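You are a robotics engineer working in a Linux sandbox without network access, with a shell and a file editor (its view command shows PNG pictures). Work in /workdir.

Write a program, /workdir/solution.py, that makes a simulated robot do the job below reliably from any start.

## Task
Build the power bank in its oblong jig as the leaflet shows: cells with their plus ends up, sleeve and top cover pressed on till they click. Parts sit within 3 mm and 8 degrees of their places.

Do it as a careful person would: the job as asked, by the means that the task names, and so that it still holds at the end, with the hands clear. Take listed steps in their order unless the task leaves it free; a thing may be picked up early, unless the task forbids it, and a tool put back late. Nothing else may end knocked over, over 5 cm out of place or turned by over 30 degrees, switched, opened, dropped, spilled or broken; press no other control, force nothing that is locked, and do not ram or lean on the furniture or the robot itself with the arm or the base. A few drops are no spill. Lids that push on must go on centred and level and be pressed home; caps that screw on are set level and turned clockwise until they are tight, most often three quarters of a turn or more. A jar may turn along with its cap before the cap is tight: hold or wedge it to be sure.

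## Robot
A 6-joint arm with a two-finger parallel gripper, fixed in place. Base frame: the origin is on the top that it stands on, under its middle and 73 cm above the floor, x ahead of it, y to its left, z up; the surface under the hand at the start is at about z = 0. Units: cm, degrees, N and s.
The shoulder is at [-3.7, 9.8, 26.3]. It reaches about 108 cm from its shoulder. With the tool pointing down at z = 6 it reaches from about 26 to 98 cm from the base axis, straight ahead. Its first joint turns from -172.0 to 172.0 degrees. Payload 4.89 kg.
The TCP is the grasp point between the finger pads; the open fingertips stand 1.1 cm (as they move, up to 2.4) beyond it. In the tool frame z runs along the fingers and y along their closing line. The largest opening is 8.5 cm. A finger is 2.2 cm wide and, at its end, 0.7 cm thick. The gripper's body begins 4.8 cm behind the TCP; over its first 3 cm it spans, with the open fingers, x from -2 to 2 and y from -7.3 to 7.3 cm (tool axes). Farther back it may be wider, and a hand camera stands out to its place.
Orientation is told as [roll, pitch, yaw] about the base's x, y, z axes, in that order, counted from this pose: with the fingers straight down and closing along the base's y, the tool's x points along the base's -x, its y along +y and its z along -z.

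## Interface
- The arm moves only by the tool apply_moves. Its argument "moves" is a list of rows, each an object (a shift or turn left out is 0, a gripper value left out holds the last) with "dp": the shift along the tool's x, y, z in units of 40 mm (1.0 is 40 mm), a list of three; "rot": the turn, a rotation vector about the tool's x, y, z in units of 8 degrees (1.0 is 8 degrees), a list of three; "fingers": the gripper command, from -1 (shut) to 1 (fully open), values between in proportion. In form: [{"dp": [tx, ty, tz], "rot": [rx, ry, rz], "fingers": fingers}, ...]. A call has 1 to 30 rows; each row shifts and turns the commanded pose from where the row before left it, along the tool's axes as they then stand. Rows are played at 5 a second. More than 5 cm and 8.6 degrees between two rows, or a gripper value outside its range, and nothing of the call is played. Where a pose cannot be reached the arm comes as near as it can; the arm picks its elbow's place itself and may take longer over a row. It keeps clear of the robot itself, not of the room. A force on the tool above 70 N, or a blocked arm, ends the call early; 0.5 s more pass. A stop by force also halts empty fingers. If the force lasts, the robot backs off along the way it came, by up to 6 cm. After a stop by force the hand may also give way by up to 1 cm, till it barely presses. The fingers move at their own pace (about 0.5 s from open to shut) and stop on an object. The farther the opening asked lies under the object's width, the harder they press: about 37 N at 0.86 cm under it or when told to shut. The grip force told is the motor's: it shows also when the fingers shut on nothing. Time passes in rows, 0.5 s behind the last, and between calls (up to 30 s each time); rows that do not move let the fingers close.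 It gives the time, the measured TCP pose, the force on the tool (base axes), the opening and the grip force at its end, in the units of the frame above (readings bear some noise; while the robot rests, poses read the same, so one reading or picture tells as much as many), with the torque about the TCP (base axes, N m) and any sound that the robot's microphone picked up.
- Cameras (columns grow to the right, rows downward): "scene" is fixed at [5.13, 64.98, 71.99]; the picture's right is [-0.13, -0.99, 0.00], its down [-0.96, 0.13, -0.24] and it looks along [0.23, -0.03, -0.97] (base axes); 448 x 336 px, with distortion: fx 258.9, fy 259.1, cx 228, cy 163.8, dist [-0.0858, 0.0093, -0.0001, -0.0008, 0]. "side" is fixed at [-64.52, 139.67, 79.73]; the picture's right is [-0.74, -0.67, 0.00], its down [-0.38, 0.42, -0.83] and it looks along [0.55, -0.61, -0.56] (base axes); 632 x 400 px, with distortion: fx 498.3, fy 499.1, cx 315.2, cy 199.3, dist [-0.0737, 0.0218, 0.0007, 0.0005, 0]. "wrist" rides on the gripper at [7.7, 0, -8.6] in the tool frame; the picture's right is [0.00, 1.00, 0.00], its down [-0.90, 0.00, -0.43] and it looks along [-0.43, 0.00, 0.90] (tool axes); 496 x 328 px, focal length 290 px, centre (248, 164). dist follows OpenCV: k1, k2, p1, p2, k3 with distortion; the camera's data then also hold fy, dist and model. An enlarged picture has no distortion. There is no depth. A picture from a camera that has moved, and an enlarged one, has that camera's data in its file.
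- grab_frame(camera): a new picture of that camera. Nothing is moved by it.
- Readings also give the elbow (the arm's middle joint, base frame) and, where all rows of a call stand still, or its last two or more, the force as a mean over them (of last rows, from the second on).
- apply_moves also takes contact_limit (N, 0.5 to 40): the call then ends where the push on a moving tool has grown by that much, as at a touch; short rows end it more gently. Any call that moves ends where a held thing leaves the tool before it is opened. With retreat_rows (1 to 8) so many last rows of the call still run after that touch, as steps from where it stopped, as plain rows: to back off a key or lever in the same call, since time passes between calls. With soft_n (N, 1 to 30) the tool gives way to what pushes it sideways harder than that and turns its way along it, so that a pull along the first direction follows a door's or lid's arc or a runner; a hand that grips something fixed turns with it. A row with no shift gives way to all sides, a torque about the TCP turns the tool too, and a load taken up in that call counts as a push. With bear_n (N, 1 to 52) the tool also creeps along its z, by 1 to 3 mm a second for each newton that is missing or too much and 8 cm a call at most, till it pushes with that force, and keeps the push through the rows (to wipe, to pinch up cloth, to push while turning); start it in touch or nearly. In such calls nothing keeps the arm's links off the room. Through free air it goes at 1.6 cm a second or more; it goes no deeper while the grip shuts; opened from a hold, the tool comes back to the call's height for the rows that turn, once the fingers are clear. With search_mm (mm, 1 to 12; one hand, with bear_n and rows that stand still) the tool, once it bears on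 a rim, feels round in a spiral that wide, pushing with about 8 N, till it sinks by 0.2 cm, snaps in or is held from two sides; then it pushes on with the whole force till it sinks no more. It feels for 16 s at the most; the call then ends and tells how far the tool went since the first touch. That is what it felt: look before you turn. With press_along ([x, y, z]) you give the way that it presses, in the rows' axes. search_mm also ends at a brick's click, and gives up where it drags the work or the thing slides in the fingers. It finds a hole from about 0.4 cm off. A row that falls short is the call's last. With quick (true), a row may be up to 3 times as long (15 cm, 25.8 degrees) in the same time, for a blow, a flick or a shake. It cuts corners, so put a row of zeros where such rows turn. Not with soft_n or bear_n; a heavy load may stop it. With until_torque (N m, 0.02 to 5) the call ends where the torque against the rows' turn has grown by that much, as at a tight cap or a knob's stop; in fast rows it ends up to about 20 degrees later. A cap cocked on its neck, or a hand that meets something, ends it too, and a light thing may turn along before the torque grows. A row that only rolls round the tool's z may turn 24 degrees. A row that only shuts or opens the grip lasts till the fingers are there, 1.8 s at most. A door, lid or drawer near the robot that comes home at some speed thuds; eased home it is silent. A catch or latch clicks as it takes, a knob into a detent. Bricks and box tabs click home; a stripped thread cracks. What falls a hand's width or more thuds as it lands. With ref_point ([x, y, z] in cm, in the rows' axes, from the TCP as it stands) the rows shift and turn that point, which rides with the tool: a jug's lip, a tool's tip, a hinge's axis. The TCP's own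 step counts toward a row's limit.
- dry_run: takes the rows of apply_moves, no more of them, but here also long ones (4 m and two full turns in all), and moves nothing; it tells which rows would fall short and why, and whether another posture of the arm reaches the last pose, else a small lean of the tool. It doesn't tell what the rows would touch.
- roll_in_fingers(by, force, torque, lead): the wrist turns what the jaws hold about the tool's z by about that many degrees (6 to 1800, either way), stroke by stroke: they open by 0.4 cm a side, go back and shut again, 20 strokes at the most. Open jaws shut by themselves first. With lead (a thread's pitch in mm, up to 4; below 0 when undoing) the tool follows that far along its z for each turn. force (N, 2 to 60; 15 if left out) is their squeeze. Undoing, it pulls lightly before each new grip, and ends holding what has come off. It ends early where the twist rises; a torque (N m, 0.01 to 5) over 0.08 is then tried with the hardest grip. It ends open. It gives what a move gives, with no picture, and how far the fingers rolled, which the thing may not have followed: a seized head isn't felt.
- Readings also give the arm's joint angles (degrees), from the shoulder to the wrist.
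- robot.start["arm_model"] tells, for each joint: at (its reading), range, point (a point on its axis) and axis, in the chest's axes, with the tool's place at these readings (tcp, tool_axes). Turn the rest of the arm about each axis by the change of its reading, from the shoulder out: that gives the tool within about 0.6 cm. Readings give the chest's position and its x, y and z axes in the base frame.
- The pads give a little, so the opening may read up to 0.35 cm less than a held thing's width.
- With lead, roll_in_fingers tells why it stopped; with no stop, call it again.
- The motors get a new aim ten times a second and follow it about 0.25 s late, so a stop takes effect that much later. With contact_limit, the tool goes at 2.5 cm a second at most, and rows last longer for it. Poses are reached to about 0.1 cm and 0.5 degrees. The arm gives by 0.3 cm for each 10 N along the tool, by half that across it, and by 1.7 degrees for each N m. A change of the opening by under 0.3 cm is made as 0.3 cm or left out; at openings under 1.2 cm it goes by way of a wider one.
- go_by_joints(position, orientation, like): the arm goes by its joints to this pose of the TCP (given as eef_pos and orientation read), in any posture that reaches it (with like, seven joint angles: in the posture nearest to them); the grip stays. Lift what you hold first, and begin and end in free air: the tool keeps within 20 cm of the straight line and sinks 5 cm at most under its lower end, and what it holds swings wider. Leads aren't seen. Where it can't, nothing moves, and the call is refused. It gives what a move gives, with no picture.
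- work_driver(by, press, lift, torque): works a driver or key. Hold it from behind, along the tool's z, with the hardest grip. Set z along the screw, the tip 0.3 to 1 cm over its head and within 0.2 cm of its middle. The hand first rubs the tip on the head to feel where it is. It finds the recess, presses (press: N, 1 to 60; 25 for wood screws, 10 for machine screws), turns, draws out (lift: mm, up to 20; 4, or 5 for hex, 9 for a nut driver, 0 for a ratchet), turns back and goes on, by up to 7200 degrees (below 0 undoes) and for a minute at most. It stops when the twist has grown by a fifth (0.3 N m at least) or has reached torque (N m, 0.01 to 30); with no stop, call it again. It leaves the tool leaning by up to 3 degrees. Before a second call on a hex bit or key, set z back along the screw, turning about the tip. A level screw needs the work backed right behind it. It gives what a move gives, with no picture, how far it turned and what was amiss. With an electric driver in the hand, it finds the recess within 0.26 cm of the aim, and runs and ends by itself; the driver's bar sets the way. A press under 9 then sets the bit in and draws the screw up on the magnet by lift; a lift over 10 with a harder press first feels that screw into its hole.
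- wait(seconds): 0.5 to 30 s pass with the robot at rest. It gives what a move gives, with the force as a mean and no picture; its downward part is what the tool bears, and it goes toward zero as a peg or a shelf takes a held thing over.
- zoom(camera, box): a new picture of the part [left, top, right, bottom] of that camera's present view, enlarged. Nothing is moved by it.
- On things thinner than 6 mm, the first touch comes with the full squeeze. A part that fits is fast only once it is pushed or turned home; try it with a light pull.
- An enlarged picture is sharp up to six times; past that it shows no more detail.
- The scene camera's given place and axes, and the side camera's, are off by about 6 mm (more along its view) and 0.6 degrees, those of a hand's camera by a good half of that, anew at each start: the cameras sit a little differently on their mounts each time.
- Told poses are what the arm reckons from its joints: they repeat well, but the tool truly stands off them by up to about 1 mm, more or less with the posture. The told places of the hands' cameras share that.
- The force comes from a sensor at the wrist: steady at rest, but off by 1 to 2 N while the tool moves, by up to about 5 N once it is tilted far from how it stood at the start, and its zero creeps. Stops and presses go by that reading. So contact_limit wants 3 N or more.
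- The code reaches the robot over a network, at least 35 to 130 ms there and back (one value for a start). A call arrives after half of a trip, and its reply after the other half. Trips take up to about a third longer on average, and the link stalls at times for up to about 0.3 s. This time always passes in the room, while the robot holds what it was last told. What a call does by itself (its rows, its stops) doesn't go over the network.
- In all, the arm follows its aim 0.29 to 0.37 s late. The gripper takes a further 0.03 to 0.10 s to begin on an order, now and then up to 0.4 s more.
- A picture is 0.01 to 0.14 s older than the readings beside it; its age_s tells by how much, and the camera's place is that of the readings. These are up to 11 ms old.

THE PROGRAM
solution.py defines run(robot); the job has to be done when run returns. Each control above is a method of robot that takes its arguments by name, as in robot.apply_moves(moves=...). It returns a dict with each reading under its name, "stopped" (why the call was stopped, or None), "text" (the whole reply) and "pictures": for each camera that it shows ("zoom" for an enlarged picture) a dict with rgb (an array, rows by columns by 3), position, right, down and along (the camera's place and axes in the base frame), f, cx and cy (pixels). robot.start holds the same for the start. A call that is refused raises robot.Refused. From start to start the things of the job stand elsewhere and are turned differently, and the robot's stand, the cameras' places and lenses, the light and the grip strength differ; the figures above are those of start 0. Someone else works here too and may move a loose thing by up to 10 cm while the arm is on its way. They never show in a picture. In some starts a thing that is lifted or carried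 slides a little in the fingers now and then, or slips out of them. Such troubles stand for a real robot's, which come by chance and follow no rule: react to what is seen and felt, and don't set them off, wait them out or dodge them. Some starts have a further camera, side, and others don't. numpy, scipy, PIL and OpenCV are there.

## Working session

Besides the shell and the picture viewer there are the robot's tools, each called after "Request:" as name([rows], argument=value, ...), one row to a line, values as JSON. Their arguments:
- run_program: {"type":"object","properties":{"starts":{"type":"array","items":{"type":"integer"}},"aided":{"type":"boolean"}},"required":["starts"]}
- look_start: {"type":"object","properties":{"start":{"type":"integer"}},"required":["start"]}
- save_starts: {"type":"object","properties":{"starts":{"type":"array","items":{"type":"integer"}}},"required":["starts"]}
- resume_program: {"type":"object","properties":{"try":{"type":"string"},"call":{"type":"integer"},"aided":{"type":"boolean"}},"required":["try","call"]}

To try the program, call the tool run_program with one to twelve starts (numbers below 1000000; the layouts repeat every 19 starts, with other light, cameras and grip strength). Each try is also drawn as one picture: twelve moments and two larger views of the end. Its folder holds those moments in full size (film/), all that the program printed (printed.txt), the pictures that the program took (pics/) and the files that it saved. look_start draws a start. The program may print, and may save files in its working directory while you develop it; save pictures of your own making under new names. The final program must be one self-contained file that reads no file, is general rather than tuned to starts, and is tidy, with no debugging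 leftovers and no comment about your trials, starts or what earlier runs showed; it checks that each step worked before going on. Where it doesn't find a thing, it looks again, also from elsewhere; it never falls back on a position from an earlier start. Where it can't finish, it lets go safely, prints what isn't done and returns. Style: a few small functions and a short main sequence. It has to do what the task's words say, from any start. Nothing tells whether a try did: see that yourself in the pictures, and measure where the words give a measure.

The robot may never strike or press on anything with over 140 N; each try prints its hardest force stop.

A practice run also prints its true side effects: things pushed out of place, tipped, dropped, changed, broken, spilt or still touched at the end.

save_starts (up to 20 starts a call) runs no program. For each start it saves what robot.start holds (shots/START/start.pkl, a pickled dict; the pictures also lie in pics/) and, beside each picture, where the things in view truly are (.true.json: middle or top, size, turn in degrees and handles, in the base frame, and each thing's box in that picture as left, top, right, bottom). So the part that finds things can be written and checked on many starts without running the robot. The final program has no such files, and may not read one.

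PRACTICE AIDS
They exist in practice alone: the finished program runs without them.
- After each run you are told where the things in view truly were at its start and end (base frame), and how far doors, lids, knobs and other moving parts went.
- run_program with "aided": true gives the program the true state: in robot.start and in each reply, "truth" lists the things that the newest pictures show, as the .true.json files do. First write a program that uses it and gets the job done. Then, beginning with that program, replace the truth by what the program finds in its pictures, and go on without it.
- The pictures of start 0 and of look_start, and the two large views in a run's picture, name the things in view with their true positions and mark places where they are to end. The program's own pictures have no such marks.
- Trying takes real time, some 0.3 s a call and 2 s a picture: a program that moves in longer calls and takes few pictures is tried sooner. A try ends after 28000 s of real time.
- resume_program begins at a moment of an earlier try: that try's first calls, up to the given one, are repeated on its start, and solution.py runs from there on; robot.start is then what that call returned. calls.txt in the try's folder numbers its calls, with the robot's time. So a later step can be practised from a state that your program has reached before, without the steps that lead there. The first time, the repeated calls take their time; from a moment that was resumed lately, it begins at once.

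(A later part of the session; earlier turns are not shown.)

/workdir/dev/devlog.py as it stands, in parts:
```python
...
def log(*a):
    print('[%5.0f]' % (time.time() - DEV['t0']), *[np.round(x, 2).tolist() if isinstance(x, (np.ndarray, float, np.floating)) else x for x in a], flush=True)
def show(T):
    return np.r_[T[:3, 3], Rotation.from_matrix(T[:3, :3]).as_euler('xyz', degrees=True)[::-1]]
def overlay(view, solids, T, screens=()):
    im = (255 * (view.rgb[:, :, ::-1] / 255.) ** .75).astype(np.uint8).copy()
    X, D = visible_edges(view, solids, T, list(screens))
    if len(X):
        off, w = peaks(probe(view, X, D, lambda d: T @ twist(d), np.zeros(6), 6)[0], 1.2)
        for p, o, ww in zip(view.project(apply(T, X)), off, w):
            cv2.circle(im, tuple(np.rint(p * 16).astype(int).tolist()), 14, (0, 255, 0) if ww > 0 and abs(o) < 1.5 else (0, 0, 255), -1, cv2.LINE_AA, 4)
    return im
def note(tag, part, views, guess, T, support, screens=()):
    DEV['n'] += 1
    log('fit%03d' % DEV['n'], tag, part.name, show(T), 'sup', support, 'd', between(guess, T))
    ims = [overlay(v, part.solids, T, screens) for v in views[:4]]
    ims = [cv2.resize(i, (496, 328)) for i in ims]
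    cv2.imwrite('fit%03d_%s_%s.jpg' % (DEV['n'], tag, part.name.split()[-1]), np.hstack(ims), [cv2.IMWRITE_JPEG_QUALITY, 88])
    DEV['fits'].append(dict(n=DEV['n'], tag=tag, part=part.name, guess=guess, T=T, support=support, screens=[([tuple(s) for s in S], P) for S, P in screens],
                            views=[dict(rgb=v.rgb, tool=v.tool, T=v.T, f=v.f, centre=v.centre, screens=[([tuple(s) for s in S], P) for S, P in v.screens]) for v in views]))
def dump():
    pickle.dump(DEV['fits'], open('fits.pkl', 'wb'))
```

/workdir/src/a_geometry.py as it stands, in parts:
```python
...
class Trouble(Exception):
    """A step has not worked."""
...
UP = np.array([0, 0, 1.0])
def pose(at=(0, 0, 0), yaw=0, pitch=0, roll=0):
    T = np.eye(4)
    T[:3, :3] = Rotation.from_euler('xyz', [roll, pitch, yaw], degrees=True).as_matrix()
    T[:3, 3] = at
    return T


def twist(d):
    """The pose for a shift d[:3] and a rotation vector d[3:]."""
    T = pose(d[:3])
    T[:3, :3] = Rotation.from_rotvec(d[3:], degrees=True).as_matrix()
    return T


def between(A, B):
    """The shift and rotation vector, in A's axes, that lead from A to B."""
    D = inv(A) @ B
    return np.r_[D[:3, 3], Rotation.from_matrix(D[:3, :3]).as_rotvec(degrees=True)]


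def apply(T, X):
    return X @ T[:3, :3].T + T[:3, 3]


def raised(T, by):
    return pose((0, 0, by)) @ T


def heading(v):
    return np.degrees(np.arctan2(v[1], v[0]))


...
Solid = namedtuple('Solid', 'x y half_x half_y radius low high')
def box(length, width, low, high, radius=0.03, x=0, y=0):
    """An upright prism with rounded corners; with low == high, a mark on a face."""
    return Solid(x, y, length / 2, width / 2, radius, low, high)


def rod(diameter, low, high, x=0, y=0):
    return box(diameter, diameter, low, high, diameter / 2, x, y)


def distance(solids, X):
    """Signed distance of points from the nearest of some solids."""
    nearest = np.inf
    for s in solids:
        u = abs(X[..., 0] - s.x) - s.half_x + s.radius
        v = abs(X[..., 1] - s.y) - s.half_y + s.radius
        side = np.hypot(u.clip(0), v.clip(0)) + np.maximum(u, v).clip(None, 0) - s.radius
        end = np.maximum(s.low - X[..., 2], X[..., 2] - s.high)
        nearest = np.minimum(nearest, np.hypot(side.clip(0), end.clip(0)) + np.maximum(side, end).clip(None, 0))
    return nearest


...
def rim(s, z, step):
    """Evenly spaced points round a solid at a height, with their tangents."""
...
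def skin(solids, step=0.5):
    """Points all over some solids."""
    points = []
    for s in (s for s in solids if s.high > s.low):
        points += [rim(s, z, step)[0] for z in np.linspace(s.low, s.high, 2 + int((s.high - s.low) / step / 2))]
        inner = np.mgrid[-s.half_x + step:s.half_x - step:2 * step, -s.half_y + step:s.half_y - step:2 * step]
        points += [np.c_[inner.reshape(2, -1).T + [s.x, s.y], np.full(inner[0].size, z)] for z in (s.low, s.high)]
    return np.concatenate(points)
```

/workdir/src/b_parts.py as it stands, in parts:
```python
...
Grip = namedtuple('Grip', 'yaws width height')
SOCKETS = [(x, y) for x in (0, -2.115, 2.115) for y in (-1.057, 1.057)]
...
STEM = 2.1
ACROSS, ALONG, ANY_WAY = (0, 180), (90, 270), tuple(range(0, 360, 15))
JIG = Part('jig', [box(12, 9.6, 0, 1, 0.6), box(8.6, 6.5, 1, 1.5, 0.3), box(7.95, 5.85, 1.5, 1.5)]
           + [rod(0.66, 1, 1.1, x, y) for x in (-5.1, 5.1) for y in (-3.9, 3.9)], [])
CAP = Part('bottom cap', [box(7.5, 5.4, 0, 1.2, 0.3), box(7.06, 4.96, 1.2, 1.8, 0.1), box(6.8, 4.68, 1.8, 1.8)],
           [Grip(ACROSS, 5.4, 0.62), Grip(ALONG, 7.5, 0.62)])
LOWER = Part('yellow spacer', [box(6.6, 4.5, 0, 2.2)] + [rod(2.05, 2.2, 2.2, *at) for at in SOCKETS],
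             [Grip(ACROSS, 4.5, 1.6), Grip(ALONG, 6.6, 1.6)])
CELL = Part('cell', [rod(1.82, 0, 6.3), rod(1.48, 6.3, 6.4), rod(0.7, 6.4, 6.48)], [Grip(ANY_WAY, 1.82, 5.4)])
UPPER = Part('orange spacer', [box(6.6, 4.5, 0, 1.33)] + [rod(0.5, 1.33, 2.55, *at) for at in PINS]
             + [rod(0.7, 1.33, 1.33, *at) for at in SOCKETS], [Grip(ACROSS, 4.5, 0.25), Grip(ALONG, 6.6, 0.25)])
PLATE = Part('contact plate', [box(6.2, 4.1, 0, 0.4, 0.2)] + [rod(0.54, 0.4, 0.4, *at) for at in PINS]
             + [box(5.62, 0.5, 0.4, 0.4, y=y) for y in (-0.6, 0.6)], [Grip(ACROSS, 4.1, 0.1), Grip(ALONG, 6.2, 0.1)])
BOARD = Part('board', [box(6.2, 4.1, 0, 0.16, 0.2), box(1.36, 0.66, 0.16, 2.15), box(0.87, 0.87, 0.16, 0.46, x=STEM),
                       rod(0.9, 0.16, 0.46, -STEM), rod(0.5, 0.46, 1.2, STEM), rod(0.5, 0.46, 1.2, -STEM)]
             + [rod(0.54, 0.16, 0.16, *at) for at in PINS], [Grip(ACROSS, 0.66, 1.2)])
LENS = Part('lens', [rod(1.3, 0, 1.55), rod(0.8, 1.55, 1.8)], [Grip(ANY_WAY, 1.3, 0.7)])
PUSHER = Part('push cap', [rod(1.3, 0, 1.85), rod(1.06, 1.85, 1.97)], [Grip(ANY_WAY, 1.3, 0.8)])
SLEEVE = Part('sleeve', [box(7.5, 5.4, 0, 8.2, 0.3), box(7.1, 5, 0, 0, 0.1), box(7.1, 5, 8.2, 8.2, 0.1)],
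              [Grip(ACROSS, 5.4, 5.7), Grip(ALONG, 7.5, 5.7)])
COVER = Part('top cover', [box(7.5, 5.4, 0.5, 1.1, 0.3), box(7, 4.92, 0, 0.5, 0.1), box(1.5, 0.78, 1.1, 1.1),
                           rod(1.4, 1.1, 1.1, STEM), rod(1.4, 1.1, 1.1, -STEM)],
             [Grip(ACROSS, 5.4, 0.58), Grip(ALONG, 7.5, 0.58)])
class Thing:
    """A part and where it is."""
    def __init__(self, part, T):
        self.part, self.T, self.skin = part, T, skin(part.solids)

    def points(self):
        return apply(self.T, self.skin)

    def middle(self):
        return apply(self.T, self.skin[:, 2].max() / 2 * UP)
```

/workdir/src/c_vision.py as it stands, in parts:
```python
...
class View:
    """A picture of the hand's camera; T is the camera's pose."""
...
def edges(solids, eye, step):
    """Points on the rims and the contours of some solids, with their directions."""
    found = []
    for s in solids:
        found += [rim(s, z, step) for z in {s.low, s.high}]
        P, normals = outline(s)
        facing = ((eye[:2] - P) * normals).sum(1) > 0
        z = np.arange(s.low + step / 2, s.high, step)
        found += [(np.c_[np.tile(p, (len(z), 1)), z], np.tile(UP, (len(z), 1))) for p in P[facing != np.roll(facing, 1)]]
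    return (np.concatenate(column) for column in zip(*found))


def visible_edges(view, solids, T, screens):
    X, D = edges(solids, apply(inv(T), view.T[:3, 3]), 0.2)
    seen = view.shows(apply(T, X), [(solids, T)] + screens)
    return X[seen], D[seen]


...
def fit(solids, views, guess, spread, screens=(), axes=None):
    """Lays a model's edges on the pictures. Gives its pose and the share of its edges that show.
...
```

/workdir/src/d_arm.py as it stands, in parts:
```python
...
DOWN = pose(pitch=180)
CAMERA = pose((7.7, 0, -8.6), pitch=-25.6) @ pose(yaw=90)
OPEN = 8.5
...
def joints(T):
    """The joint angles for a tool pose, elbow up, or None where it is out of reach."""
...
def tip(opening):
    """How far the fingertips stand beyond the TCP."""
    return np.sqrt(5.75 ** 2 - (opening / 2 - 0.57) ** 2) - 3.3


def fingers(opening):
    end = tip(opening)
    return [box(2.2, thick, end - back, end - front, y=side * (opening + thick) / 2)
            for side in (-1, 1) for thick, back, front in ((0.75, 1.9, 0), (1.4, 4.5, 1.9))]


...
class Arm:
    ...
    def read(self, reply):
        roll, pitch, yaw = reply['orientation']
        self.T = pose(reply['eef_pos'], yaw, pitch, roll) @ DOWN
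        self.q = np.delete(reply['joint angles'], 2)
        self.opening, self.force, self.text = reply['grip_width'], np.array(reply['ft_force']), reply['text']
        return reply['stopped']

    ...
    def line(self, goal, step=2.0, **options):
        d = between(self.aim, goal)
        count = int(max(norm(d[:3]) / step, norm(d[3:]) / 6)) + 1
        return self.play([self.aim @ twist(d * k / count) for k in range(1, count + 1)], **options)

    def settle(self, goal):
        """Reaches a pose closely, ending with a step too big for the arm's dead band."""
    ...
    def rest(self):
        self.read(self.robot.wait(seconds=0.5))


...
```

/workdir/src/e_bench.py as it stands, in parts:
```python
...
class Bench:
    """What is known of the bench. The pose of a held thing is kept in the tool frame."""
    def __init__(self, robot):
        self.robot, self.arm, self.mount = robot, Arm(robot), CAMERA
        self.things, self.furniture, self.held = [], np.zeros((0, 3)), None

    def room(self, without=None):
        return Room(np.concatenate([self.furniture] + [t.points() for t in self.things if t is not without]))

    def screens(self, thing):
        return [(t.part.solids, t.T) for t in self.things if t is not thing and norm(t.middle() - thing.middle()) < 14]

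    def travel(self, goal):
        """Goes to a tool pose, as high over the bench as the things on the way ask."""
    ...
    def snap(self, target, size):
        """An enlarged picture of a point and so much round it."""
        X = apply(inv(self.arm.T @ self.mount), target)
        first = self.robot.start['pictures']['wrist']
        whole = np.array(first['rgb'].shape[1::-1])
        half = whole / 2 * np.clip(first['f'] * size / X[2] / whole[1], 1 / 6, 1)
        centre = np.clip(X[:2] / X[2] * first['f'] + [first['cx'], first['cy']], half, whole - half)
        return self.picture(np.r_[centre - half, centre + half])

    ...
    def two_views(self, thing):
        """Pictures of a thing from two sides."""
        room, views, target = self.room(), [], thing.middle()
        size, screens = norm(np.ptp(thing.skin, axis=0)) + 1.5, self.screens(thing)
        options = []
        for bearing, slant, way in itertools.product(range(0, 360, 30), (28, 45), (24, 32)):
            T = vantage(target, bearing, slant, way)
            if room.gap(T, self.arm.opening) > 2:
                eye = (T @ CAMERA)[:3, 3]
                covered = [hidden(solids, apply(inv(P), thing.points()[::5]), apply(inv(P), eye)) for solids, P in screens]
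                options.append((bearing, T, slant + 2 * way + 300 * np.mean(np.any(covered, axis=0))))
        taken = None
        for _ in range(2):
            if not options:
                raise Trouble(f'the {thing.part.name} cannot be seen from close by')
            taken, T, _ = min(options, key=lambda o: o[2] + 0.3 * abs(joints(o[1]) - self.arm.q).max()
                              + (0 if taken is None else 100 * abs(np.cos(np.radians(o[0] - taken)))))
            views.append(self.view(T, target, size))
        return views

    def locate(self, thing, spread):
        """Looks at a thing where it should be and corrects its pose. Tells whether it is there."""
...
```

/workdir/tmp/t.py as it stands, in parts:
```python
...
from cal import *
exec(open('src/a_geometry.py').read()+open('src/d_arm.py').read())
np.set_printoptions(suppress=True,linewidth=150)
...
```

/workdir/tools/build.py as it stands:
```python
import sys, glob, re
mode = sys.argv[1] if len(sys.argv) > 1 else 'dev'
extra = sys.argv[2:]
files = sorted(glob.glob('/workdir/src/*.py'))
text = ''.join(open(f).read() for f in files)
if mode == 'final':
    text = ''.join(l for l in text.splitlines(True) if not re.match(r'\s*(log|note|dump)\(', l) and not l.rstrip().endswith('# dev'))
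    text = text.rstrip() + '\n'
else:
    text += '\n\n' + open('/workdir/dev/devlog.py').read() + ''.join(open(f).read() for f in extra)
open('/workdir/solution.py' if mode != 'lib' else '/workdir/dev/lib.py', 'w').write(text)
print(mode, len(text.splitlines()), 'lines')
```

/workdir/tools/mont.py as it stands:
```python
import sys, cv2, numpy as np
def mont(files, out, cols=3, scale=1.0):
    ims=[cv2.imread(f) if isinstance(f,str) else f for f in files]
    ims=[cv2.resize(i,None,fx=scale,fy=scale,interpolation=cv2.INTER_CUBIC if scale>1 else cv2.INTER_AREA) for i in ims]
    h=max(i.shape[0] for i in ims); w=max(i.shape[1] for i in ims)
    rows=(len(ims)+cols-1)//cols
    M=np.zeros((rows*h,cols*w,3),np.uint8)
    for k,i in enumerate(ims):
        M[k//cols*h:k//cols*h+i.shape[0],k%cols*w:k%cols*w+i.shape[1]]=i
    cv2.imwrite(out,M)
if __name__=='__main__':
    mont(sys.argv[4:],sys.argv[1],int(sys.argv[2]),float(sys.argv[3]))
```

View /workdir/tmp/a.png

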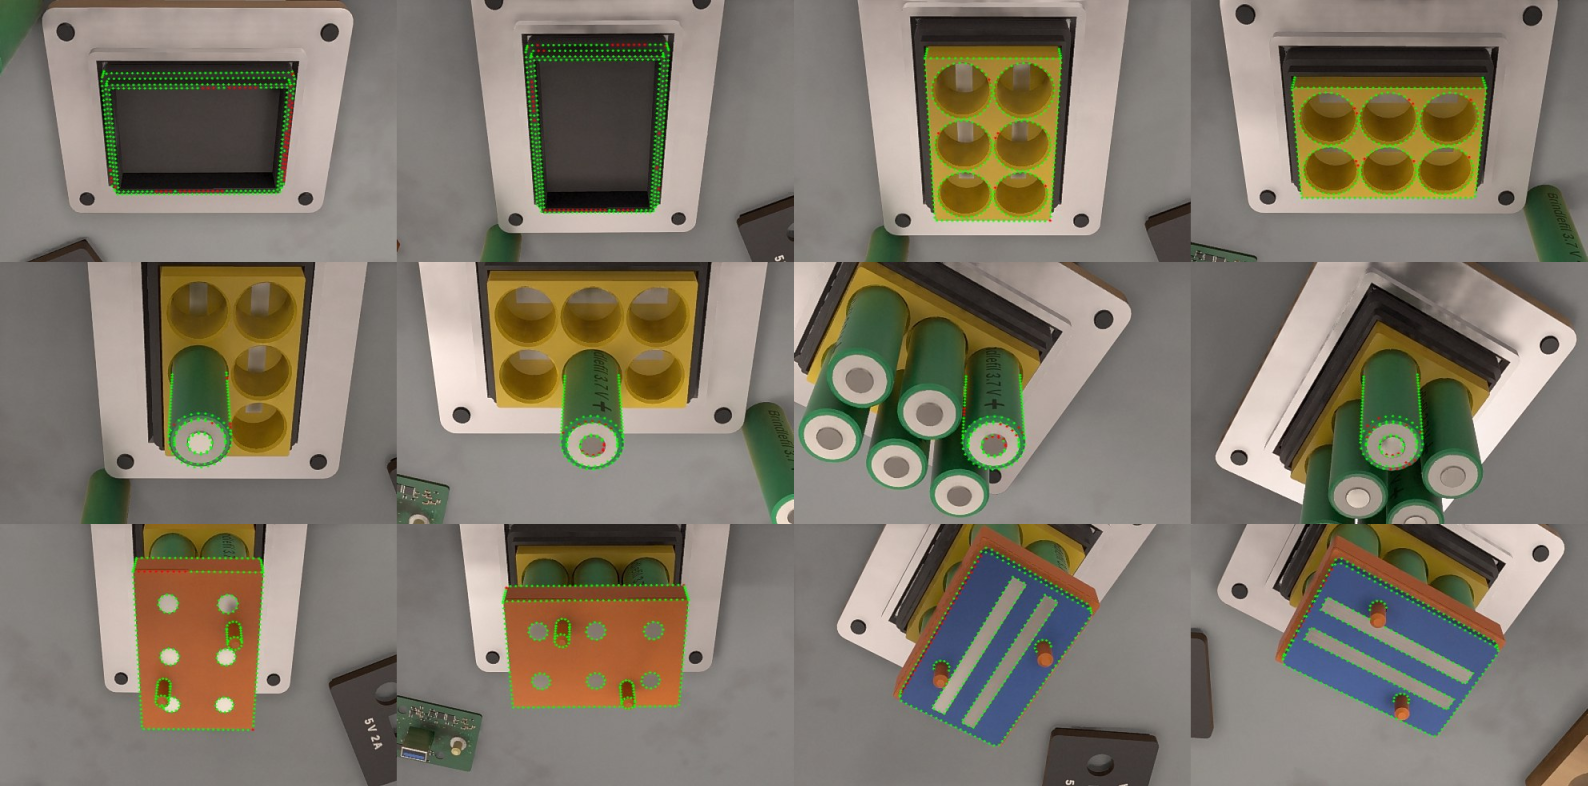

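View /workdir/tmp/b.png

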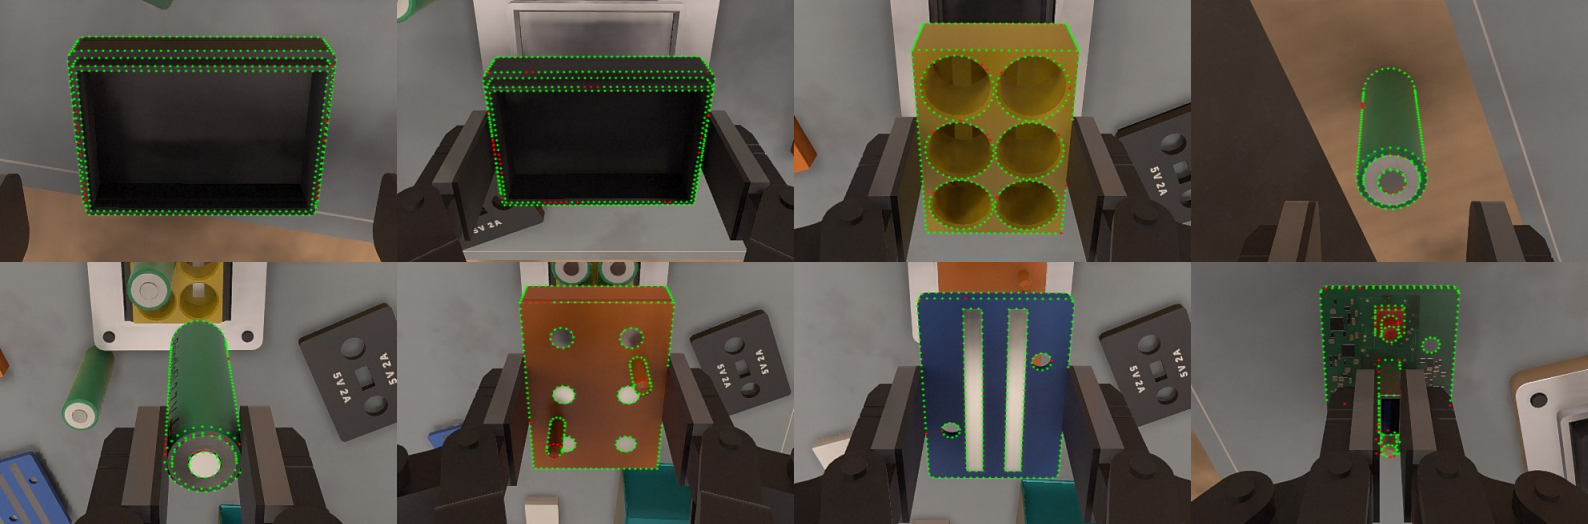

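```bash
cd /workdir; python3 - <<'E'
s=open('src/b_parts.py').read()
s=s.replace("[Grip(ACROSS, 0.66, 1.2)])","[Grip(ACROSS, 0.66, 1.2), Grip(ALONG, 1.36, 1.25)])")
s=s.replace("[Grip(ACROSS, 5.4, 5.7), Grip(ALONG, 7.5, 5.7)])","[Grip(ACROSS, 5.4, 5.2), Grip(ALONG, 7.5, 5.2)])")
open('src/b_parts.py','w').write(s)
s=open('src/e_bench.py').read()
s=s.replace("""        self.things, self.furniture, self.held = [], np.zeros((0, 3)), None
""","""        self.lens = robot.start['pictures']['wrist']
        self.stack, self.loose, self.held = [], [], None
        self.furniture, self.spots = np.zeros((0, 3)), []
""").replace("for t in self.things if t is not without","for t in self.stack + self.loose if t is not without")
s=s.replace("""        return [(t.part.solids, t.T) for t in self.things if t is not thing and norm(t.middle() - thing.middle()) < 14]
""","""        return [(t.part.solids, t.T) for t in self.stack + self.loose
                if t is not thing and norm(t.middle() - thing.middle()) < 14]
""")
s=s.replace("""        first = self.robot.start['pictures']['wrist']
        whole = np.array(first['rgb'].shape[1::-1])
        half = whole / 2 * np.clip(first['f'] * size / X[2] / whole[1], 1 / 6, 1)
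        centre = np.clip(X[:2] / X[2] * first['f'] + [first['cx'], first['cy']], half, whole - half)
""","""        f, whole = self.lens['f'], np.array(self.lens['rgb'].shape[1::-1])
        half = whole / 2 * np.clip(f * size / X[2] / whole[1], 1 / 6, 1)
        centre = np.clip(X[:2] / X[2] * f + whole / 2, half, whole - half)
""")
s=s.replace("np.mean(np.any(covered, axis=0))","np.any(covered, axis=0).mean()")
open('src/e_bench.py','w').write(s)
E
cat > src/g_handling.py <<'E'
# ------------------------------------------------------------------ handling

Grasp = namedtuple('Grasp', 'width T cost')
LEEWAY = 0.9


def grasps(thing, leans):
    """Ways to grip a thing as it lies, with the tool's pose in the thing's own frame."""
    floor = thing.points()[:, 2].min() + 0.08
    for rank, grip in enumerate(thing.part.grips):
        for yaw, over, lean in itertools.product(grip.yaws, (0, 90, 180, 270), leans):
            frame = pose(grip.height * UP, yaw, over)
            if over % 180:
                frame = pose(max(grip.height, 1.45) * UP, yaw, over) @ pose(-0.3 * UP)
            if (thing.T @ frame)[2, 2] > 0.93:
                slack = (thing.T @ frame)[2, 3] - floor
                aside = np.sign(lean) * np.clip(1.1 - slack / (abs(np.sin(np.radians(lean))) + 1e-6), 0, 1.1)
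                T = frame @ pose(pitch=lean) @ DOWN @ pose((aside, 0, -tip(grip.width)))
                yield Grasp(grip.width, T, 0.5 * rank + abs(lean) / 20 + 4 * abs((thing.T @ frame)[2, 1]))


def ease(room, T, width, backs=(0, 2, 4.5)):
    """The cost of bringing the open hand to a pose along its fingers; infinite where it is not free."""
    gap = 1.5
    for back in backs:
        gap = min(gap, room.gap(T @ pose(-back * UP), width + LEEWAY))
        if gap < 0.04:
            return np.inf
    return abs(joints(T)[5]) / 400 - gap


def plan(bench, thing, goals, leans, backs=(0, 2, 4.5)):
    """The easiest grasp that can take a thing to one of some poses, with that pose, or None."""
    room = bench.room(thing)
    picks = sorted(((g.cost + ease(room, thing.T @ g.T, g.width), g) for g in grasps(thing, leans)), key=lambda p: p[0])
    best, least = None, np.inf
    for cost, grasp in picks:
        for extra, goal in goals:
            if cost + extra - 1.5 < least - 0.2:
                total = cost + extra + ease(room, goal @ grasp.T, grasp.width, backs)
                if total < least:
                    best, least = (grasp, goal), total
    return best


def pick(bench, thing, grasp):
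    arm = bench.arm
    arm.grip(min(OPEN, grasp.width + LEEWAY))
    bench.travel(thing.T @ grasp.T @ pose(-4.5 * UP))
    arm.settle(thing.T @ grasp.T @ pose(-3.5 * UP))
    view = bench.snap(thing.middle(), thing.size)
    T, support = fit(thing.part.solids, [view], thing.T, (0.1, 0.1, 0, 0, 0, 1), bench.screens(thing), pose(thing.middle()))
    note('pre', thing.part, [view], thing.T, T, support, bench.screens(thing))
    if support < 0.55:
        raise Trouble(f'the {thing.part.name} is no longer where it was')
    if not arm.line(thing.T @ grasp.T, contact_limit=6):
        raise Trouble(f'the fingers met something on their way to the {thing.part.name}')
    arm.grip(0)
    log('  grip', arm.opening, grasp.width, arm.force)
    if abs(arm.opening - grasp.width) > 0.3:
        raise Trouble(f'the {thing.part.name} is not between the fingers')
    bench.loose.remove(thing)
    bench.held, thing.T = thing, inv(arm.T) @ thing.T
    if not arm.line(raised(arm.aim, 2)):
        raise Trouble(f'the {thing.part.name} did not come up')


def check_hold(bench):
    """Sees how the held thing sits in the fingers."""
    arm, thing = bench.arm, bench.held
    arm.rest()
    view = bench.snap(apply(arm.T, thing.middle()), thing.size)
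    for spread in ((0.15, 0.05, 0.15, 0.5, 2, 0.5), (0.4, 0.05, 0.5, 0.5, 10, 1)):
        T, support = fit(thing.part.solids, [view], arm.T @ thing.T, spread, axes=arm.T)
        note('hand', thing.part, [view], arm.T @ thing.T, T, support)
        if support > 0.75:
            log('  in hand', between(arm.T, T @ inv(thing.T)))
            thing.T = inv(arm.T) @ T
            return
    raise Trouble(f'the {thing.part.name} has slid in the fingers')


def let_go(bench):
    """Opens the hand and draws it back. Gives the thing that it held."""
    arm, thing = bench.arm, bench.held
    thing.T, bench.held = arm.T @ thing.T, None
    arm.grip(min(OPEN, arm.opening + LEEWAY))
    arm.line(arm.aim @ pose(-4.5 * UP))
    return thing


def lower(bench, goal, height, beyond, force):
    """Brings the held thing over a pose and lowers it until it touches. Tells how far short it has stopped."""
    arm, thing = bench.arm, bench.held
    bench.travel(raised(goal, height + 2) @ inv(thing.T))
    check_hold(bench)
    arm.settle(raised(goal, height) @ inv(thing.T))
    log('  hover err', between(raised(goal, height) @ inv(thing.T), arm.T), arm.force)
    arm.line(raised(goal, -beyond) @ inv(thing.T), step=0.3, contact_limit=force)
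    log('  PUT', thing.part.name, between(goal, arm.T @ thing.T), arm.force, 'z', (arm.T @ thing.T)[2, 3], arm.text.split('chest axes')[1].split('\n')[1:])
    return (arm.T @ thing.T)[2, 3] - goal[2, 3]


def resting_poses(bench, thing, attitude):
    """Poses on the free spots of the bench for a thing in some attitude, each with a cost."""
    room = bench.room(thing)
    T = raised(attitude, -apply(attitude, thing.skin)[:, 2].min())
    T[:2, 3] -= apply(T, thing.centre)[:2]
    spots = sorted(((norm(at - thing.middle()) / 50 - min(room.tree.query(at + UP)[0], 12) / 4, at) for at in bench.spots
                    if room.tree.query(at + UP)[0] > thing.size / 2 + 1.5), key=lambda spot: spot[0])
    return [(cost, pose(at, yaw) @ T) for cost, at in spots[:12] for yaw in range(0, 360, 30)]


def rearrange(bench, thing):
    """Moves a thing to a free spot, upright if that can be done in one go."""
    leans = range(-60, 61, 10)
    found = (plan(bench, thing, resting_poses(bench, thing, np.eye(4)), leans)
             or plan(bench, thing, resting_poses(bench, thing, pose() @ twist(np.r_[0, 0, 0, between(np.eye(4), thing.T)[3:]])), leans))
    if not found:
        raise Trouble(f'the {thing.part.name} cannot be gripped')
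    grasp, goal = found
    log('rearrange', thing.part.name, show(thing.T @ grasp.T @ DOWN), show(goal), show(goal @ grasp.T @ DOWN))
    pick(bench, thing, grasp)
    lower(bench, goal, 1, 0.5, 4)
    bench.loose.append(let_go(bench))


E
python3 - <<'E'
s=open('/workdir/src/b_parts.py').read()
s=s.replace("""        self.part, self.T, self.skin = part, T, skin(part.solids)
""","""        self.part, self.T, self.skin = part, T, skin(part.solids)
        self.centre, self.size = self.skin[:, 2].max() / 2 * UP, norm(np.ptp(self.skin, axis=0)) + 0.5
""").replace("return apply(self.T, self.skin[:, 2].max() / 2 * UP)","return apply(self.T, self.centre)")
open('/workdir/src/b_parts.py','w').write(s)
s=open('/workdir/src/e_bench.py').read()
s=s.replace("        size, screens = norm(np.ptp(thing.skin, axis=0)) + 1.5, self.screens(thing)\n        options = []\n","        screens, options = self.screens(thing), []\n").replace("self.view(T, target, size))\n        return views","self.view(T, target, thing.size + 1))\n        return views")
open('/workdir/src/e_bench.py','w').write(s)
E
cat > dev/exp2.py <<'E'
def main(robot):
    robot.start['pictures'] = dict(wrist=dict(f=289.7, rgb=np.zeros((328, 496, 3))))
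    bench = Bench(robot); arm = bench.arm
    bench.mount = CAMERA @ twist(np.array([-0.17, 0.16, -0.4, 0.08, 0.01, -0.05]))
    J = pose((68.03, 14.53, 0.06))
    jig = Thing(JIG, J); cap = Thing(CAP, raised(J, .96)); up = Thing(UPPER, raised(J, 6.94) @ pose(yaw=.35))
    bench.stack = [jig, cap, Thing(LOWER, raised(J, 1.4))] + [Thing(CELL, J @ pose((*at, 1.58))) for at in SOCKETS] + [up, Thing(PLATE, raised(J, 8.27))]
    board, lens, pusher = Thing(BOARD, pose((58.3, 5.3, 0), 164)), Thing(LENS, pose((105.4, 8.7, 0))), Thing(PUSHER, pose((50.6, 1.7, 0)))
    sleeve, cover = Thing(SLEEVE, pose((90.3, 20.6, 2.7), -93, roll=90) @ pose((0, 0, -4.1))), Thing(COVER, pose((75.8, 25.4, 0), 25))
    bench.loose = [board, lens, pusher, sleeve, cover]
    bench.furniture = apply(pose((49, 17, 0)), skin([box(13, 9, 0, 1.6)]))
    bench.spots = [np.array([x, y, 0.]) for x in range(50, 81, 4) for y in (-4, 0)]
    S = (0.2, 0.2, 0.1, 1, 1, 2)
    def install(thing, seat, turns, force=6):
        for k in range(4):
            bench.locate(thing, S)
            found = plan(bench, thing, [(0, seat @ pose(yaw=y)) for y in turns], (0,)) if thing.T[2, 2] > .9 else None
            if found: break
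            rearrange(bench, thing)
        grasp, goal = found
        log('install', thing.part.name, show(thing.T @ grasp.T @ DOWN), show(goal @ grasp.T @ DOWN))
        pick(bench, thing, grasp)
        top = max(t.points()[:, 2].max() for t in bench.stack)
        lower(bench, goal, top + 0.5 - goal[2, 3], 0.5, force)
        if thing.part in (SLEEVE, COVER):
            for n in (10, 10, 10, 10):
                arm.line(raised(arm.aim, -1), step=0.1, contact_limit=n); t = arm.text.split('chest axes')[1].split('\n')[1:]; arm.rest()
                log('  push', (arm.T @ thing.T)[2, 3], arm.force, t, arm.text.split('chest axes')[1].split('\n')[1:])
                if 'click' in str(t): break
        bench.stack.append(let_go(bench))
        bench.locate(thing, (0.1, 0.1, 0.2, 1, 1, 1))
        log('  PLACED', thing.part.name, show(inv(J) @ thing.T))
    def level(T): return pose(T[:3, 3], heading(T[:3, 0]))
    install(board, raised(level(up.T), 1.73), (0,))
    install(lens, level(board.T) @ pose((-STEM, 0, 0.46)), ANY_WAY)
    install(pusher, level(board.T) @ pose((STEM, 0, 0.46)), ANY_WAY)
    install(sleeve, raised(cap.T, 1.2), ACROSS)
    install(cover, raised(level(sleeve.T), 7.7), ACROSS)
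def run(robot):
    try: main(robot)
    finally: dump()
E
python3 tools/build.py dev dev/exp2.py; python3 -c "import solution"
```

```text
dev 733 lines
```

Request:
resume_program(try="009_start12", call=370)

```text
start 12: the program crashed; ended at 649 s after 46 calls; force stops 0; side effects: pb lens is still touched; picture: runs/010_start12/film.png
truly, at the start (base frame, cm): black bottom cap middle [62.4, -0.7, 0.9], turned 11.0 degrees; yellow cell spacer middle [46.2, 38.8, 1.1], turned -26.0 degrees; green round cell middle [52.9, -7.4, 3.3], turned 155.0 degrees; green round cell middle [43.3, 4.5, 3.3], turned -26.0 degrees; green round cell middle [52.9, 7.4, 3.3], turned 103.0 degrees; green round cell middle [50.5, 26.5, 3.3], turned -58.0 degrees; green round cell middle [75.0, 9.7, 3.3], turned -175.0 degrees; green round cell middle [38.2, 16.0, 3.3], turned -129.0 degrees; orange cell spacer middle [74.4, 0.5, 1.4], turned 108.0 degrees; blue contact plate middle [84.5, 4.3, 1.2], turned 18.0 degrees; green converter board middle [58.3, 5.3, 1.1], turned 164.0 degrees; red push cap middle [50.6, 1.7, 1.0], turned -85.0 degrees; white torch lens middle [105.4, 8.7, 0.9], turned -36.0 degrees; teal case sleeve middle [90.3, 20.6, 2.7], turned -93.0 degrees; black top cover middle [75.8, 25.4, 0.6], turned 25.0 degrees; wooden cell block middle [49.0, 17.0, 0.8], turned 0.0 degrees
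truly, at the end (base frame, cm): black bottom cap middle [68.0, 14.5, 1.9], turned -180.0 degrees; yellow cell spacer middle [68.0, 14.5, 2.5], turned 0.0 degrees; green round cell middle [68.0, 13.5, 4.8], turned 177.0 degrees; green round cell middle [68.0, 15.6, 4.8], turned -21.0 degrees; green round cell middle [65.9, 13.4, 4.8], turned 105.0 degrees; green round cell middle [65.9, 15.5, 4.8], turned -82.0 degrees; green round cell middle [70.1, 13.5, 4.8], turned -168.0 degrees; green round cell middle [70.1, 15.6, 4.8], turned -136.0 degrees; orange cell spacer middle [68.0, 14.5, 8.3], turned -180.0 degrees; blue contact plate middle [68.0, 14.5, 8.5], turned 0.0 degrees; green converter board middle [68.0, 14.5, 9.8], turned 0.0 degrees; red push cap middle [50.6, 1.7, 1.0], turned -85.0 degrees; white torch lens middle [78.0, -4.0, 3.8], turned -36.0 degrees; teal case sleeve middle [90.3, 20.6, 2.7], turned -93.0 degrees; black top cover middle [75.8, 25.4, 0.6], turned 25.0 degrees; white spacer block middle [84.5, 4.3, 0.5], turned 18.0 degrees
, -0.0, -0.0, 0.1]
[  161]   grip 1.4 1.36 [1.3, 1.5, 0.2]
[  165] fit003 hand board [68.08, 14.55, 12.06, 0.55, 0.06, 0.15] sup 0.87 d [0.08, 0.04, 0.03, 0.12, -0.14, 0.07]
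[  165]   in hand [0.03, 0.07, -0.03, -0.14, 0.12, -0.07]
[  166]   hover err [0.03, 0.02, -0.07, 0.16, 0.15, 0.1] [-0.7, 0.5, -0.6]
[  168]    stop: stopped in row 7: the force on the tool changed by as much as was asked; the commanded pose now lies on the row's line, as far along as the tool got
[  168]   PUT board [0.01, -0.06, 0.04, -0.05, -0.24, 0.0] [-0.1, 0.3, 1.8] z 8.77 ["stopped in row 7: the force on the tool changed by as much as was asked; the commanded pose now lies on the row's line, as far along as the tool got"]
[  175] fit004 locate board [68.0, 14.53, 8.81, 0.3, 0.02, -0.13] sup 0.96 d [-0.05, 0.06, 0.04, -0.07, 0.25, -0.05]
[  175]   PLACED board [-0.03, -0.0, 8.75, 0.3, 0.02, -0.13]
[  178] fit005 locate lens [105.45, 8.68, 0.12, -0.31, -0.54, 0.24] sup 0.83 d [0.05, -0.02, 0.12, 0.24, -0.54, -0.31]
[  178] rearrange lens [104.58, 8.67, 3.11, -0.4, -20.54, 0.26] [78.0, -4.0, 0.0, 0.0, 0.0, 0.0] [77.16, -4.0, 3.0, 0.0, -20.0, 0.0]
[  180] fit006 pre lens [105.46, 8.71, 0.12, -0.45, -0.54, 0.24] sup 0.79 d [0.01, 0.04, -0.0, -0.0, -0.0, -0.14]
[  181]   grip 1.27 1.3 [-0.1, -0.2, 0.3]
[  184] fit007 hand lens [78.03, -3.95, 2.91, -0.28, -0.19, 0.05] sup 0.74 d [0.06, 0.03, -0.05, 0.08, -0.26, 0.04]
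[  184] fit008 hand lens [78.04, -3.95, 2.91, -0.27, -0.18, 0.04] sup 0.72 d [0.07, 0.03, -0.05, 0.08, -0.24, 0.05]
Traceback (most recent call last):
  File "solution.py", line 732, in run
    try: main(robot)
         ~~~~^^^^^^^
  File "solution.py", line 727, in main
    install(lens, level(board.T) @ pose((-STEM, 0, 0.46)), ANY_WAY)
    ~~~~~~~^^^^^^^^^^^^^^^^^^^^^^^^^^^^^^^^^^^^^^^^^^^^^^^^^^^^^^^^
  File "solution.py", line 711, in install
    rearrange(bench, thing)
    ~~~~~~~~~^^^^^^^^^^^^^^
  File "solution.py", line 661, in rearrange
    lower(bench, goal, 1, 0.5, 4)
    ~~~~~^^^^^^^^^^^^^^^^^^^^^^^^
  File "solution.py", line 633, in lower
    check_hold(bench)
    ~~~~~~~~~~^^^^^^^
  File "solution.py", line 617, in check_hold
    raise Trouble(f'the {thing.part.name} has slid in the fingers')
<run_path>.Trouble: the lens has slid in the fingers
```

```bash
cd /workdir/runs/010_start12; cat > ../../tools/fits.py <<'E'
import sys, pickle, numpy as np, cv2
sys.path[:0]=['/workdir/dev','/workdir/tools']
import lib
from lib import *
from mont import mont
PARTS={p.name:p for p in vars(lib).values() if isinstance(p,Part)}
def scr(L): return [([Solid(*s) for s in S],P) for S,P in L]
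def mkview(v):
    x=View(dict(rgb=v['rgb'],f=v['f'],cx=v['centre'][0]+.5,cy=v['centre'][1]+.5),v['tool'],inv(v['tool'])@v['T'],scr(v['screens'])); return x
def load(run):
    F=pickle.load(open(f'/workdir/runs/{run}/fits.pkl','rb'))
    return {f['n']:f for f in F}
def raw(v): return (255*(v['rgb'][:,:,::-1]/255.)**.75).astype(np.uint8)
if __name__=='__main__':
    F=load(sys.argv[1]); ims=[]
    for n in sys.argv[2:]:
        f=F[int(n)]
        for v in f['views']:
            ims+= [raw(v), overlay(mkview(v),PARTS[f['part']].solids,f['T'],scr(f['screens']))]
    mont(ims,'/workdir/tmp/a.png',4,0.9)
E
cd /workdir; python3 tools/build.py lib; python3 tools/fits.py 010_start12 5 6 7 3 4
```

```text
lib 692 lines
```

View /workdir/tmp/a.png

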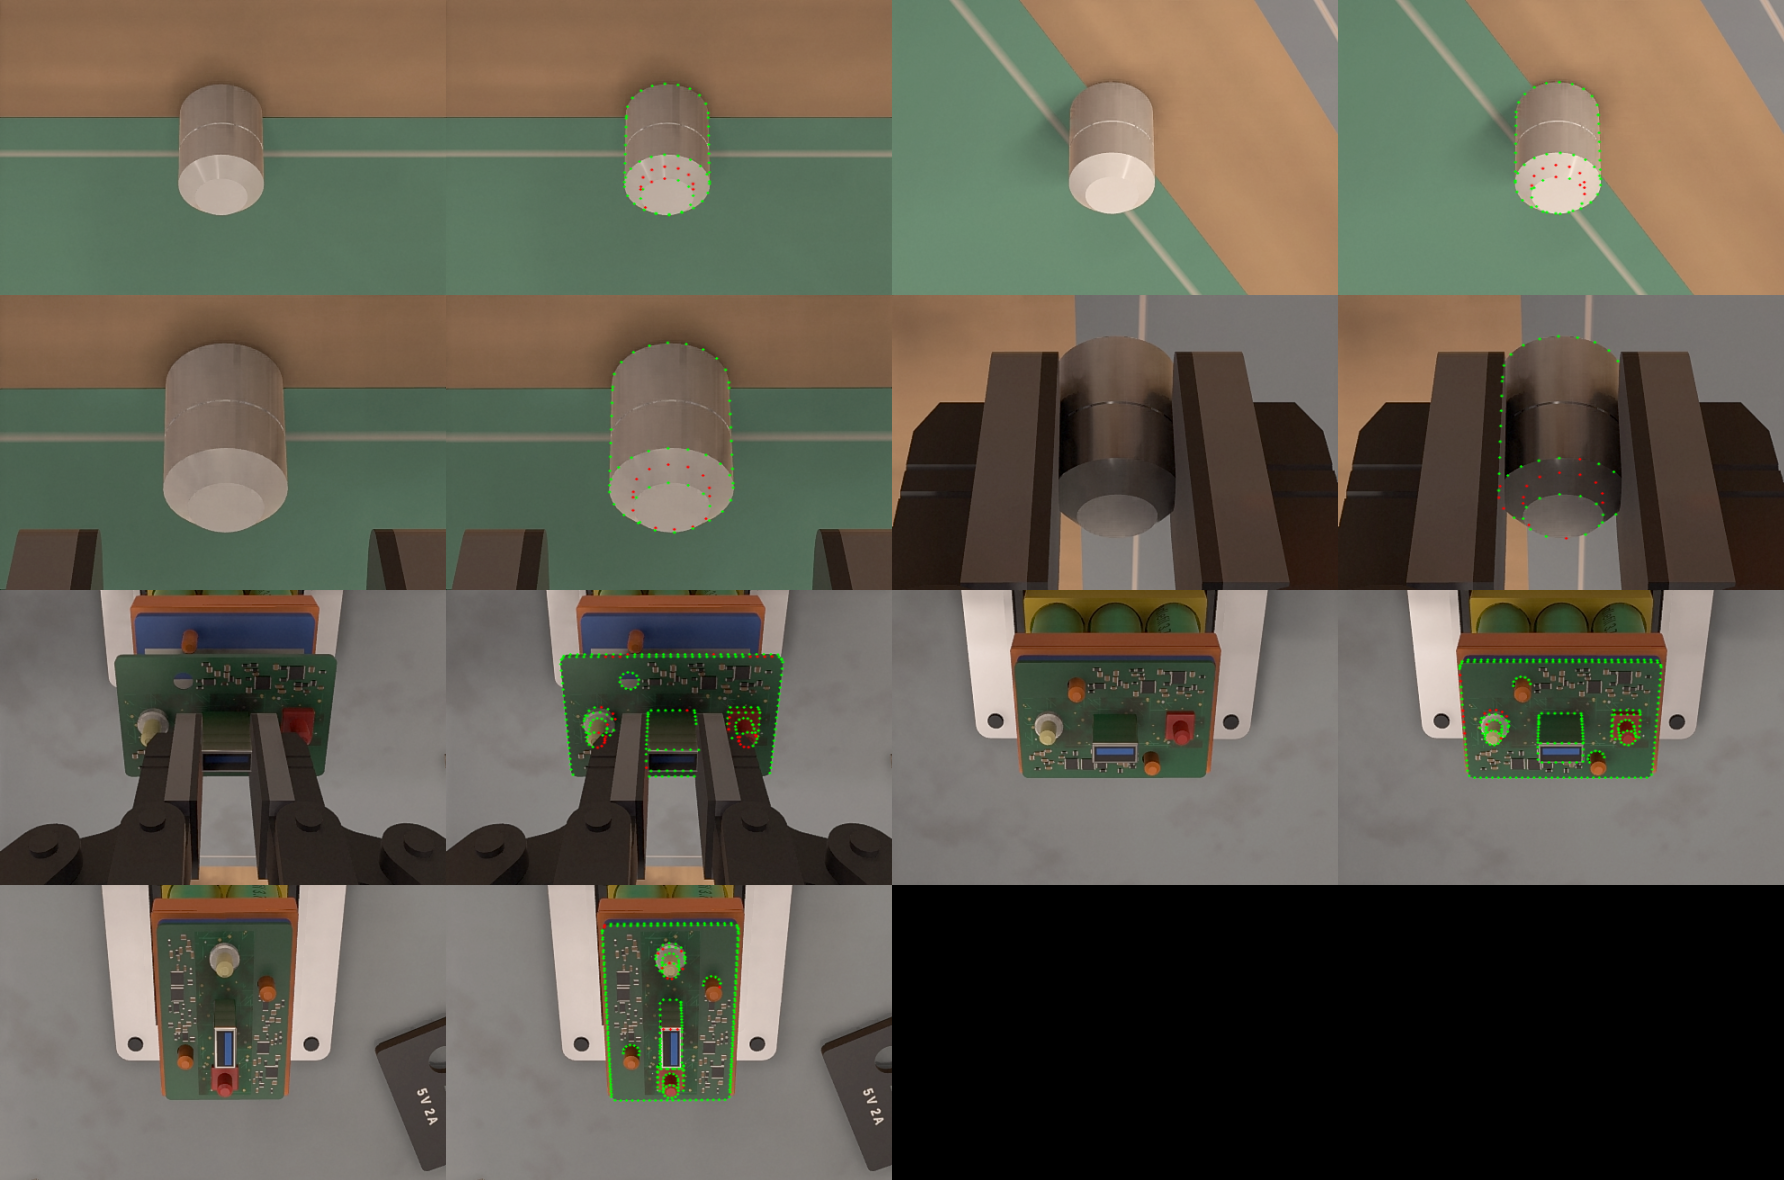

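```bash
cd /workdir; python3 - <<'E'
s=open('src/b_parts.py').read()
s=s.replace("rod(0.8, 1.55, 1.8)","rod(0.78, 1.8, 1.8)").replace("rod(1.06, 1.85, 1.97)","rod(1.06, 1.97, 1.97)").replace("rod(1.48, 6.3, 6.4), rod(0.7, 6.4, 6.48)","rod(1.48, 6.4, 6.4), rod(0.7, 6.48, 6.48)")
open('src/b_parts.py','w').write(s)
s=open('src/a_geometry.py').read()
s=s.replace("    for s in (s for s in solids if s.high > s.low):\n","    for s in solids:\n")
s=s.replace("        points += [rim(s, z, step)[0] for z in np.linspace(s.low, s.high, 2 + int((s.high - s.low) / step / 2))]","        points += [rim(s, z, step)[0] for z in set(np.linspace(s.low, s.high, 2 + int((s.high - s.low) / step / 2)))]")
s=s.replace("for z in (s.low, s.high)]","for z in {s.low, s.high}]")
open('src/a_geometry.py','w').write(s)
s=open('src/c_vision.py').read()
s=s.replace("    X, D = edges(solids, apply(inv(T), view.T[:3, 3]), 0.2)\n","    eye = apply(inv(T), view.T[:3, 3])\n    X, D = edges(solids, eye, 6 * norm(eye) / view.f)\n")
open('src/c_vision.py','w').write(s)
E
python3 tools/build.py dev dev/exp2.py; python3 -c "import solution"
```

```text
dev 734 lines
```

Request:
resume_program(try="009_start12", call=370)

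```text
start 12: the program ran to its end; ended at 925 s after 199 calls; force stops 0; side effects: none; picture: runs/011_start12/film.png
truly, at the start (base frame, cm): black bottom cap middle [62.4, -0.7, 0.9], turned 11.0 degrees; yellow cell spacer middle [46.2, 38.8, 1.1], turned -26.0 degrees; green round cell middle [52.9, -7.4, 3.3], turned 155.0 degrees; green round cell middle [43.3, 4.5, 3.3], turned -26.0 degrees; green round cell middle [52.9, 7.4, 3.3], turned 103.0 degrees; green round cell middle [50.5, 26.5, 3.3], turned -58.0 degrees; green round cell middle [75.0, 9.7, 3.3], turned -175.0 degrees; green round cell middle [38.2, 16.0, 3.3], turned -129.0 degrees; orange cell spacer middle [74.4, 0.5, 1.4], turned 108.0 degrees; blue contact plate middle [84.5, 4.3, 1.2], turned 18.0 degrees; green converter board middle [58.3, 5.3, 1.1], turned 164.0 degrees; red push cap middle [50.6, 1.7, 1.0], turned -85.0 degrees; white torch lens middle [105.4, 8.7, 0.9], turned -36.0 degrees; teal case sleeve middle [90.3, 20.6, 2.7], turned -93.0 degrees; black top cover middle [75.8, 25.4, 0.6], turned 25.0 degrees; wooden cell block middle [49.0, 17.0, 0.8], turned 0.0 degrees
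truly, at the end (base frame, cm): black bottom cap middle [68.0, 14.5, 1.9], turned -180.0 degrees; yellow cell spacer middle [68.0, 14.5, 2.5], turned 0.0 degrees; green round cell middle [70.2, 13.5, 4.8], turned -168.0 degrees; green round cell middle [70.1, 15.6, 4.8], turned -136.0 degrees; orange cell spacer middle [68.0, 14.5, 8.3], turned -179.0 degrees; blue contact plate middle [68.0, 14.6, 8.5], turned 1.0 degrees; green converter board middle [68.0, 14.6, 9.8], turned 1.0 degrees; red push cap middle [70.1, 14.6, 10.2], turned -68.0 degrees; white torch lens middle [66.0, 14.5, 10.1], turned -20.0 degrees; teal case sleeve middle [68.0, 14.5, 6.4], turned -180.0 degrees; black top cover middle [68.0, 14.5, 10.7], turned -180.0 degrees; wooden cell block middle [49.0, 17.0, 0.8], turned 0.0 degrees; white spacer block middle [84.4, 3.9, 0.5], turned 24.0 degrees; leaflet middle [78.9, 43.8, 13.3], turned 13.0 degrees; white spacer block middle [93.0, 10.0, 0.5], turned 0.0 degrees
9, -0.0] [68.03, 14.59, 12.64, -0.23, -0.0, -0.0]
[  133] fit024 pre top cover [75.88, 25.32, 0.04, 25.54, -0.59, 0.0] sup 0.87 d [0.01, -0.07, -0.0, -0.0, -0.0, -0.1]
[  135]   grip 5.4 5.4 [-0.5, 0.0, 0.4]
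[  141] fit025 hand top cover [68.02, 14.64, 13.77, 179.87, 0.56, -0.13] sup 0.96 d [0.02, -0.02, 0.07, 0.06, 0.55, 0.13]
[  141]   in hand [0.04, 0.02, -0.07, 0.06, -0.55, -0.13]
[  143]   hover err [0.01, -0.08, -0.02, -0.13, -0.06, -0.0] [0.6, 1.1, -0.2]
[  144]    stop: stopped in row 8: the force on the tool changed by as much as was asked; the commanded pose now lies on the row's line, as far along as the tool got
[  144]   PUT top cover [-0.03, -0.01, 0.2, 0.17, -0.04, 0.0] [0.0, 1.3, 2.2] z 10.22 ["stopped in row 8: the force on the tool changed by as much as was asked; the commanded pose now lies on the row's line, as far along as the tool got"]
[  147]    stop: stopped in row 8: the force on the tool changed by as much as was asked; the commanded pose now lies on the row's line, as far along as the tool got
[  148]   push 10.22 [0.3, 0.9, 2.0] ["stopped in row 8: the force on the tool changed by as much as was asked; the commanded pose now lies on the row's line, as far along as the tool got"] []
[  150]    stop: stopped in row 6: the force on the tool changed by as much as was asked; the commanded pose now lies on the row's line, as far along as the tool got
[  151]   push 10.22 [0.2, 0.5, 1.9] ["stopped in row 6: the force on the tool changed by as much as was asked; the commanded pose now lies on the row's line, as far along as the tool got"] []
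[  154]    stop: stopped in row 8: the force on the tool changed by as much as was asked; the commanded pose now lies on the row's line, as far along as the tool got
[  155]   push 10.22 [0.1, 0.9, 1.1] ["stopped in row 8: the force on the tool changed by as much as was asked; the commanded pose now lies on the row's line, as far along as the tool got"] []
[  158]    stop: stopped in row 7: the force on the tool changed by as much as was asked; the commanded pose now lies on the row's line, as far along as the tool got
[  159]   push 10.22 [0.7, -0.2, 2.2] ["stopped in row 7: the force on the tool changed by as much as was asked; the commanded pose now lies on the row's line, as far along as the tool got"] []
[  166] fit026 locate top cover [68.06, 14.56, 10.2, -179.76, 0.27, 0.99] sup 0.86 d [-0.01, 0.05, -0.02, 0.82, 0.31, 0.47]
[  166]   PLACED top cover [0.03, 0.03, 10.14, -179.76, 0.27, 0.99]
```

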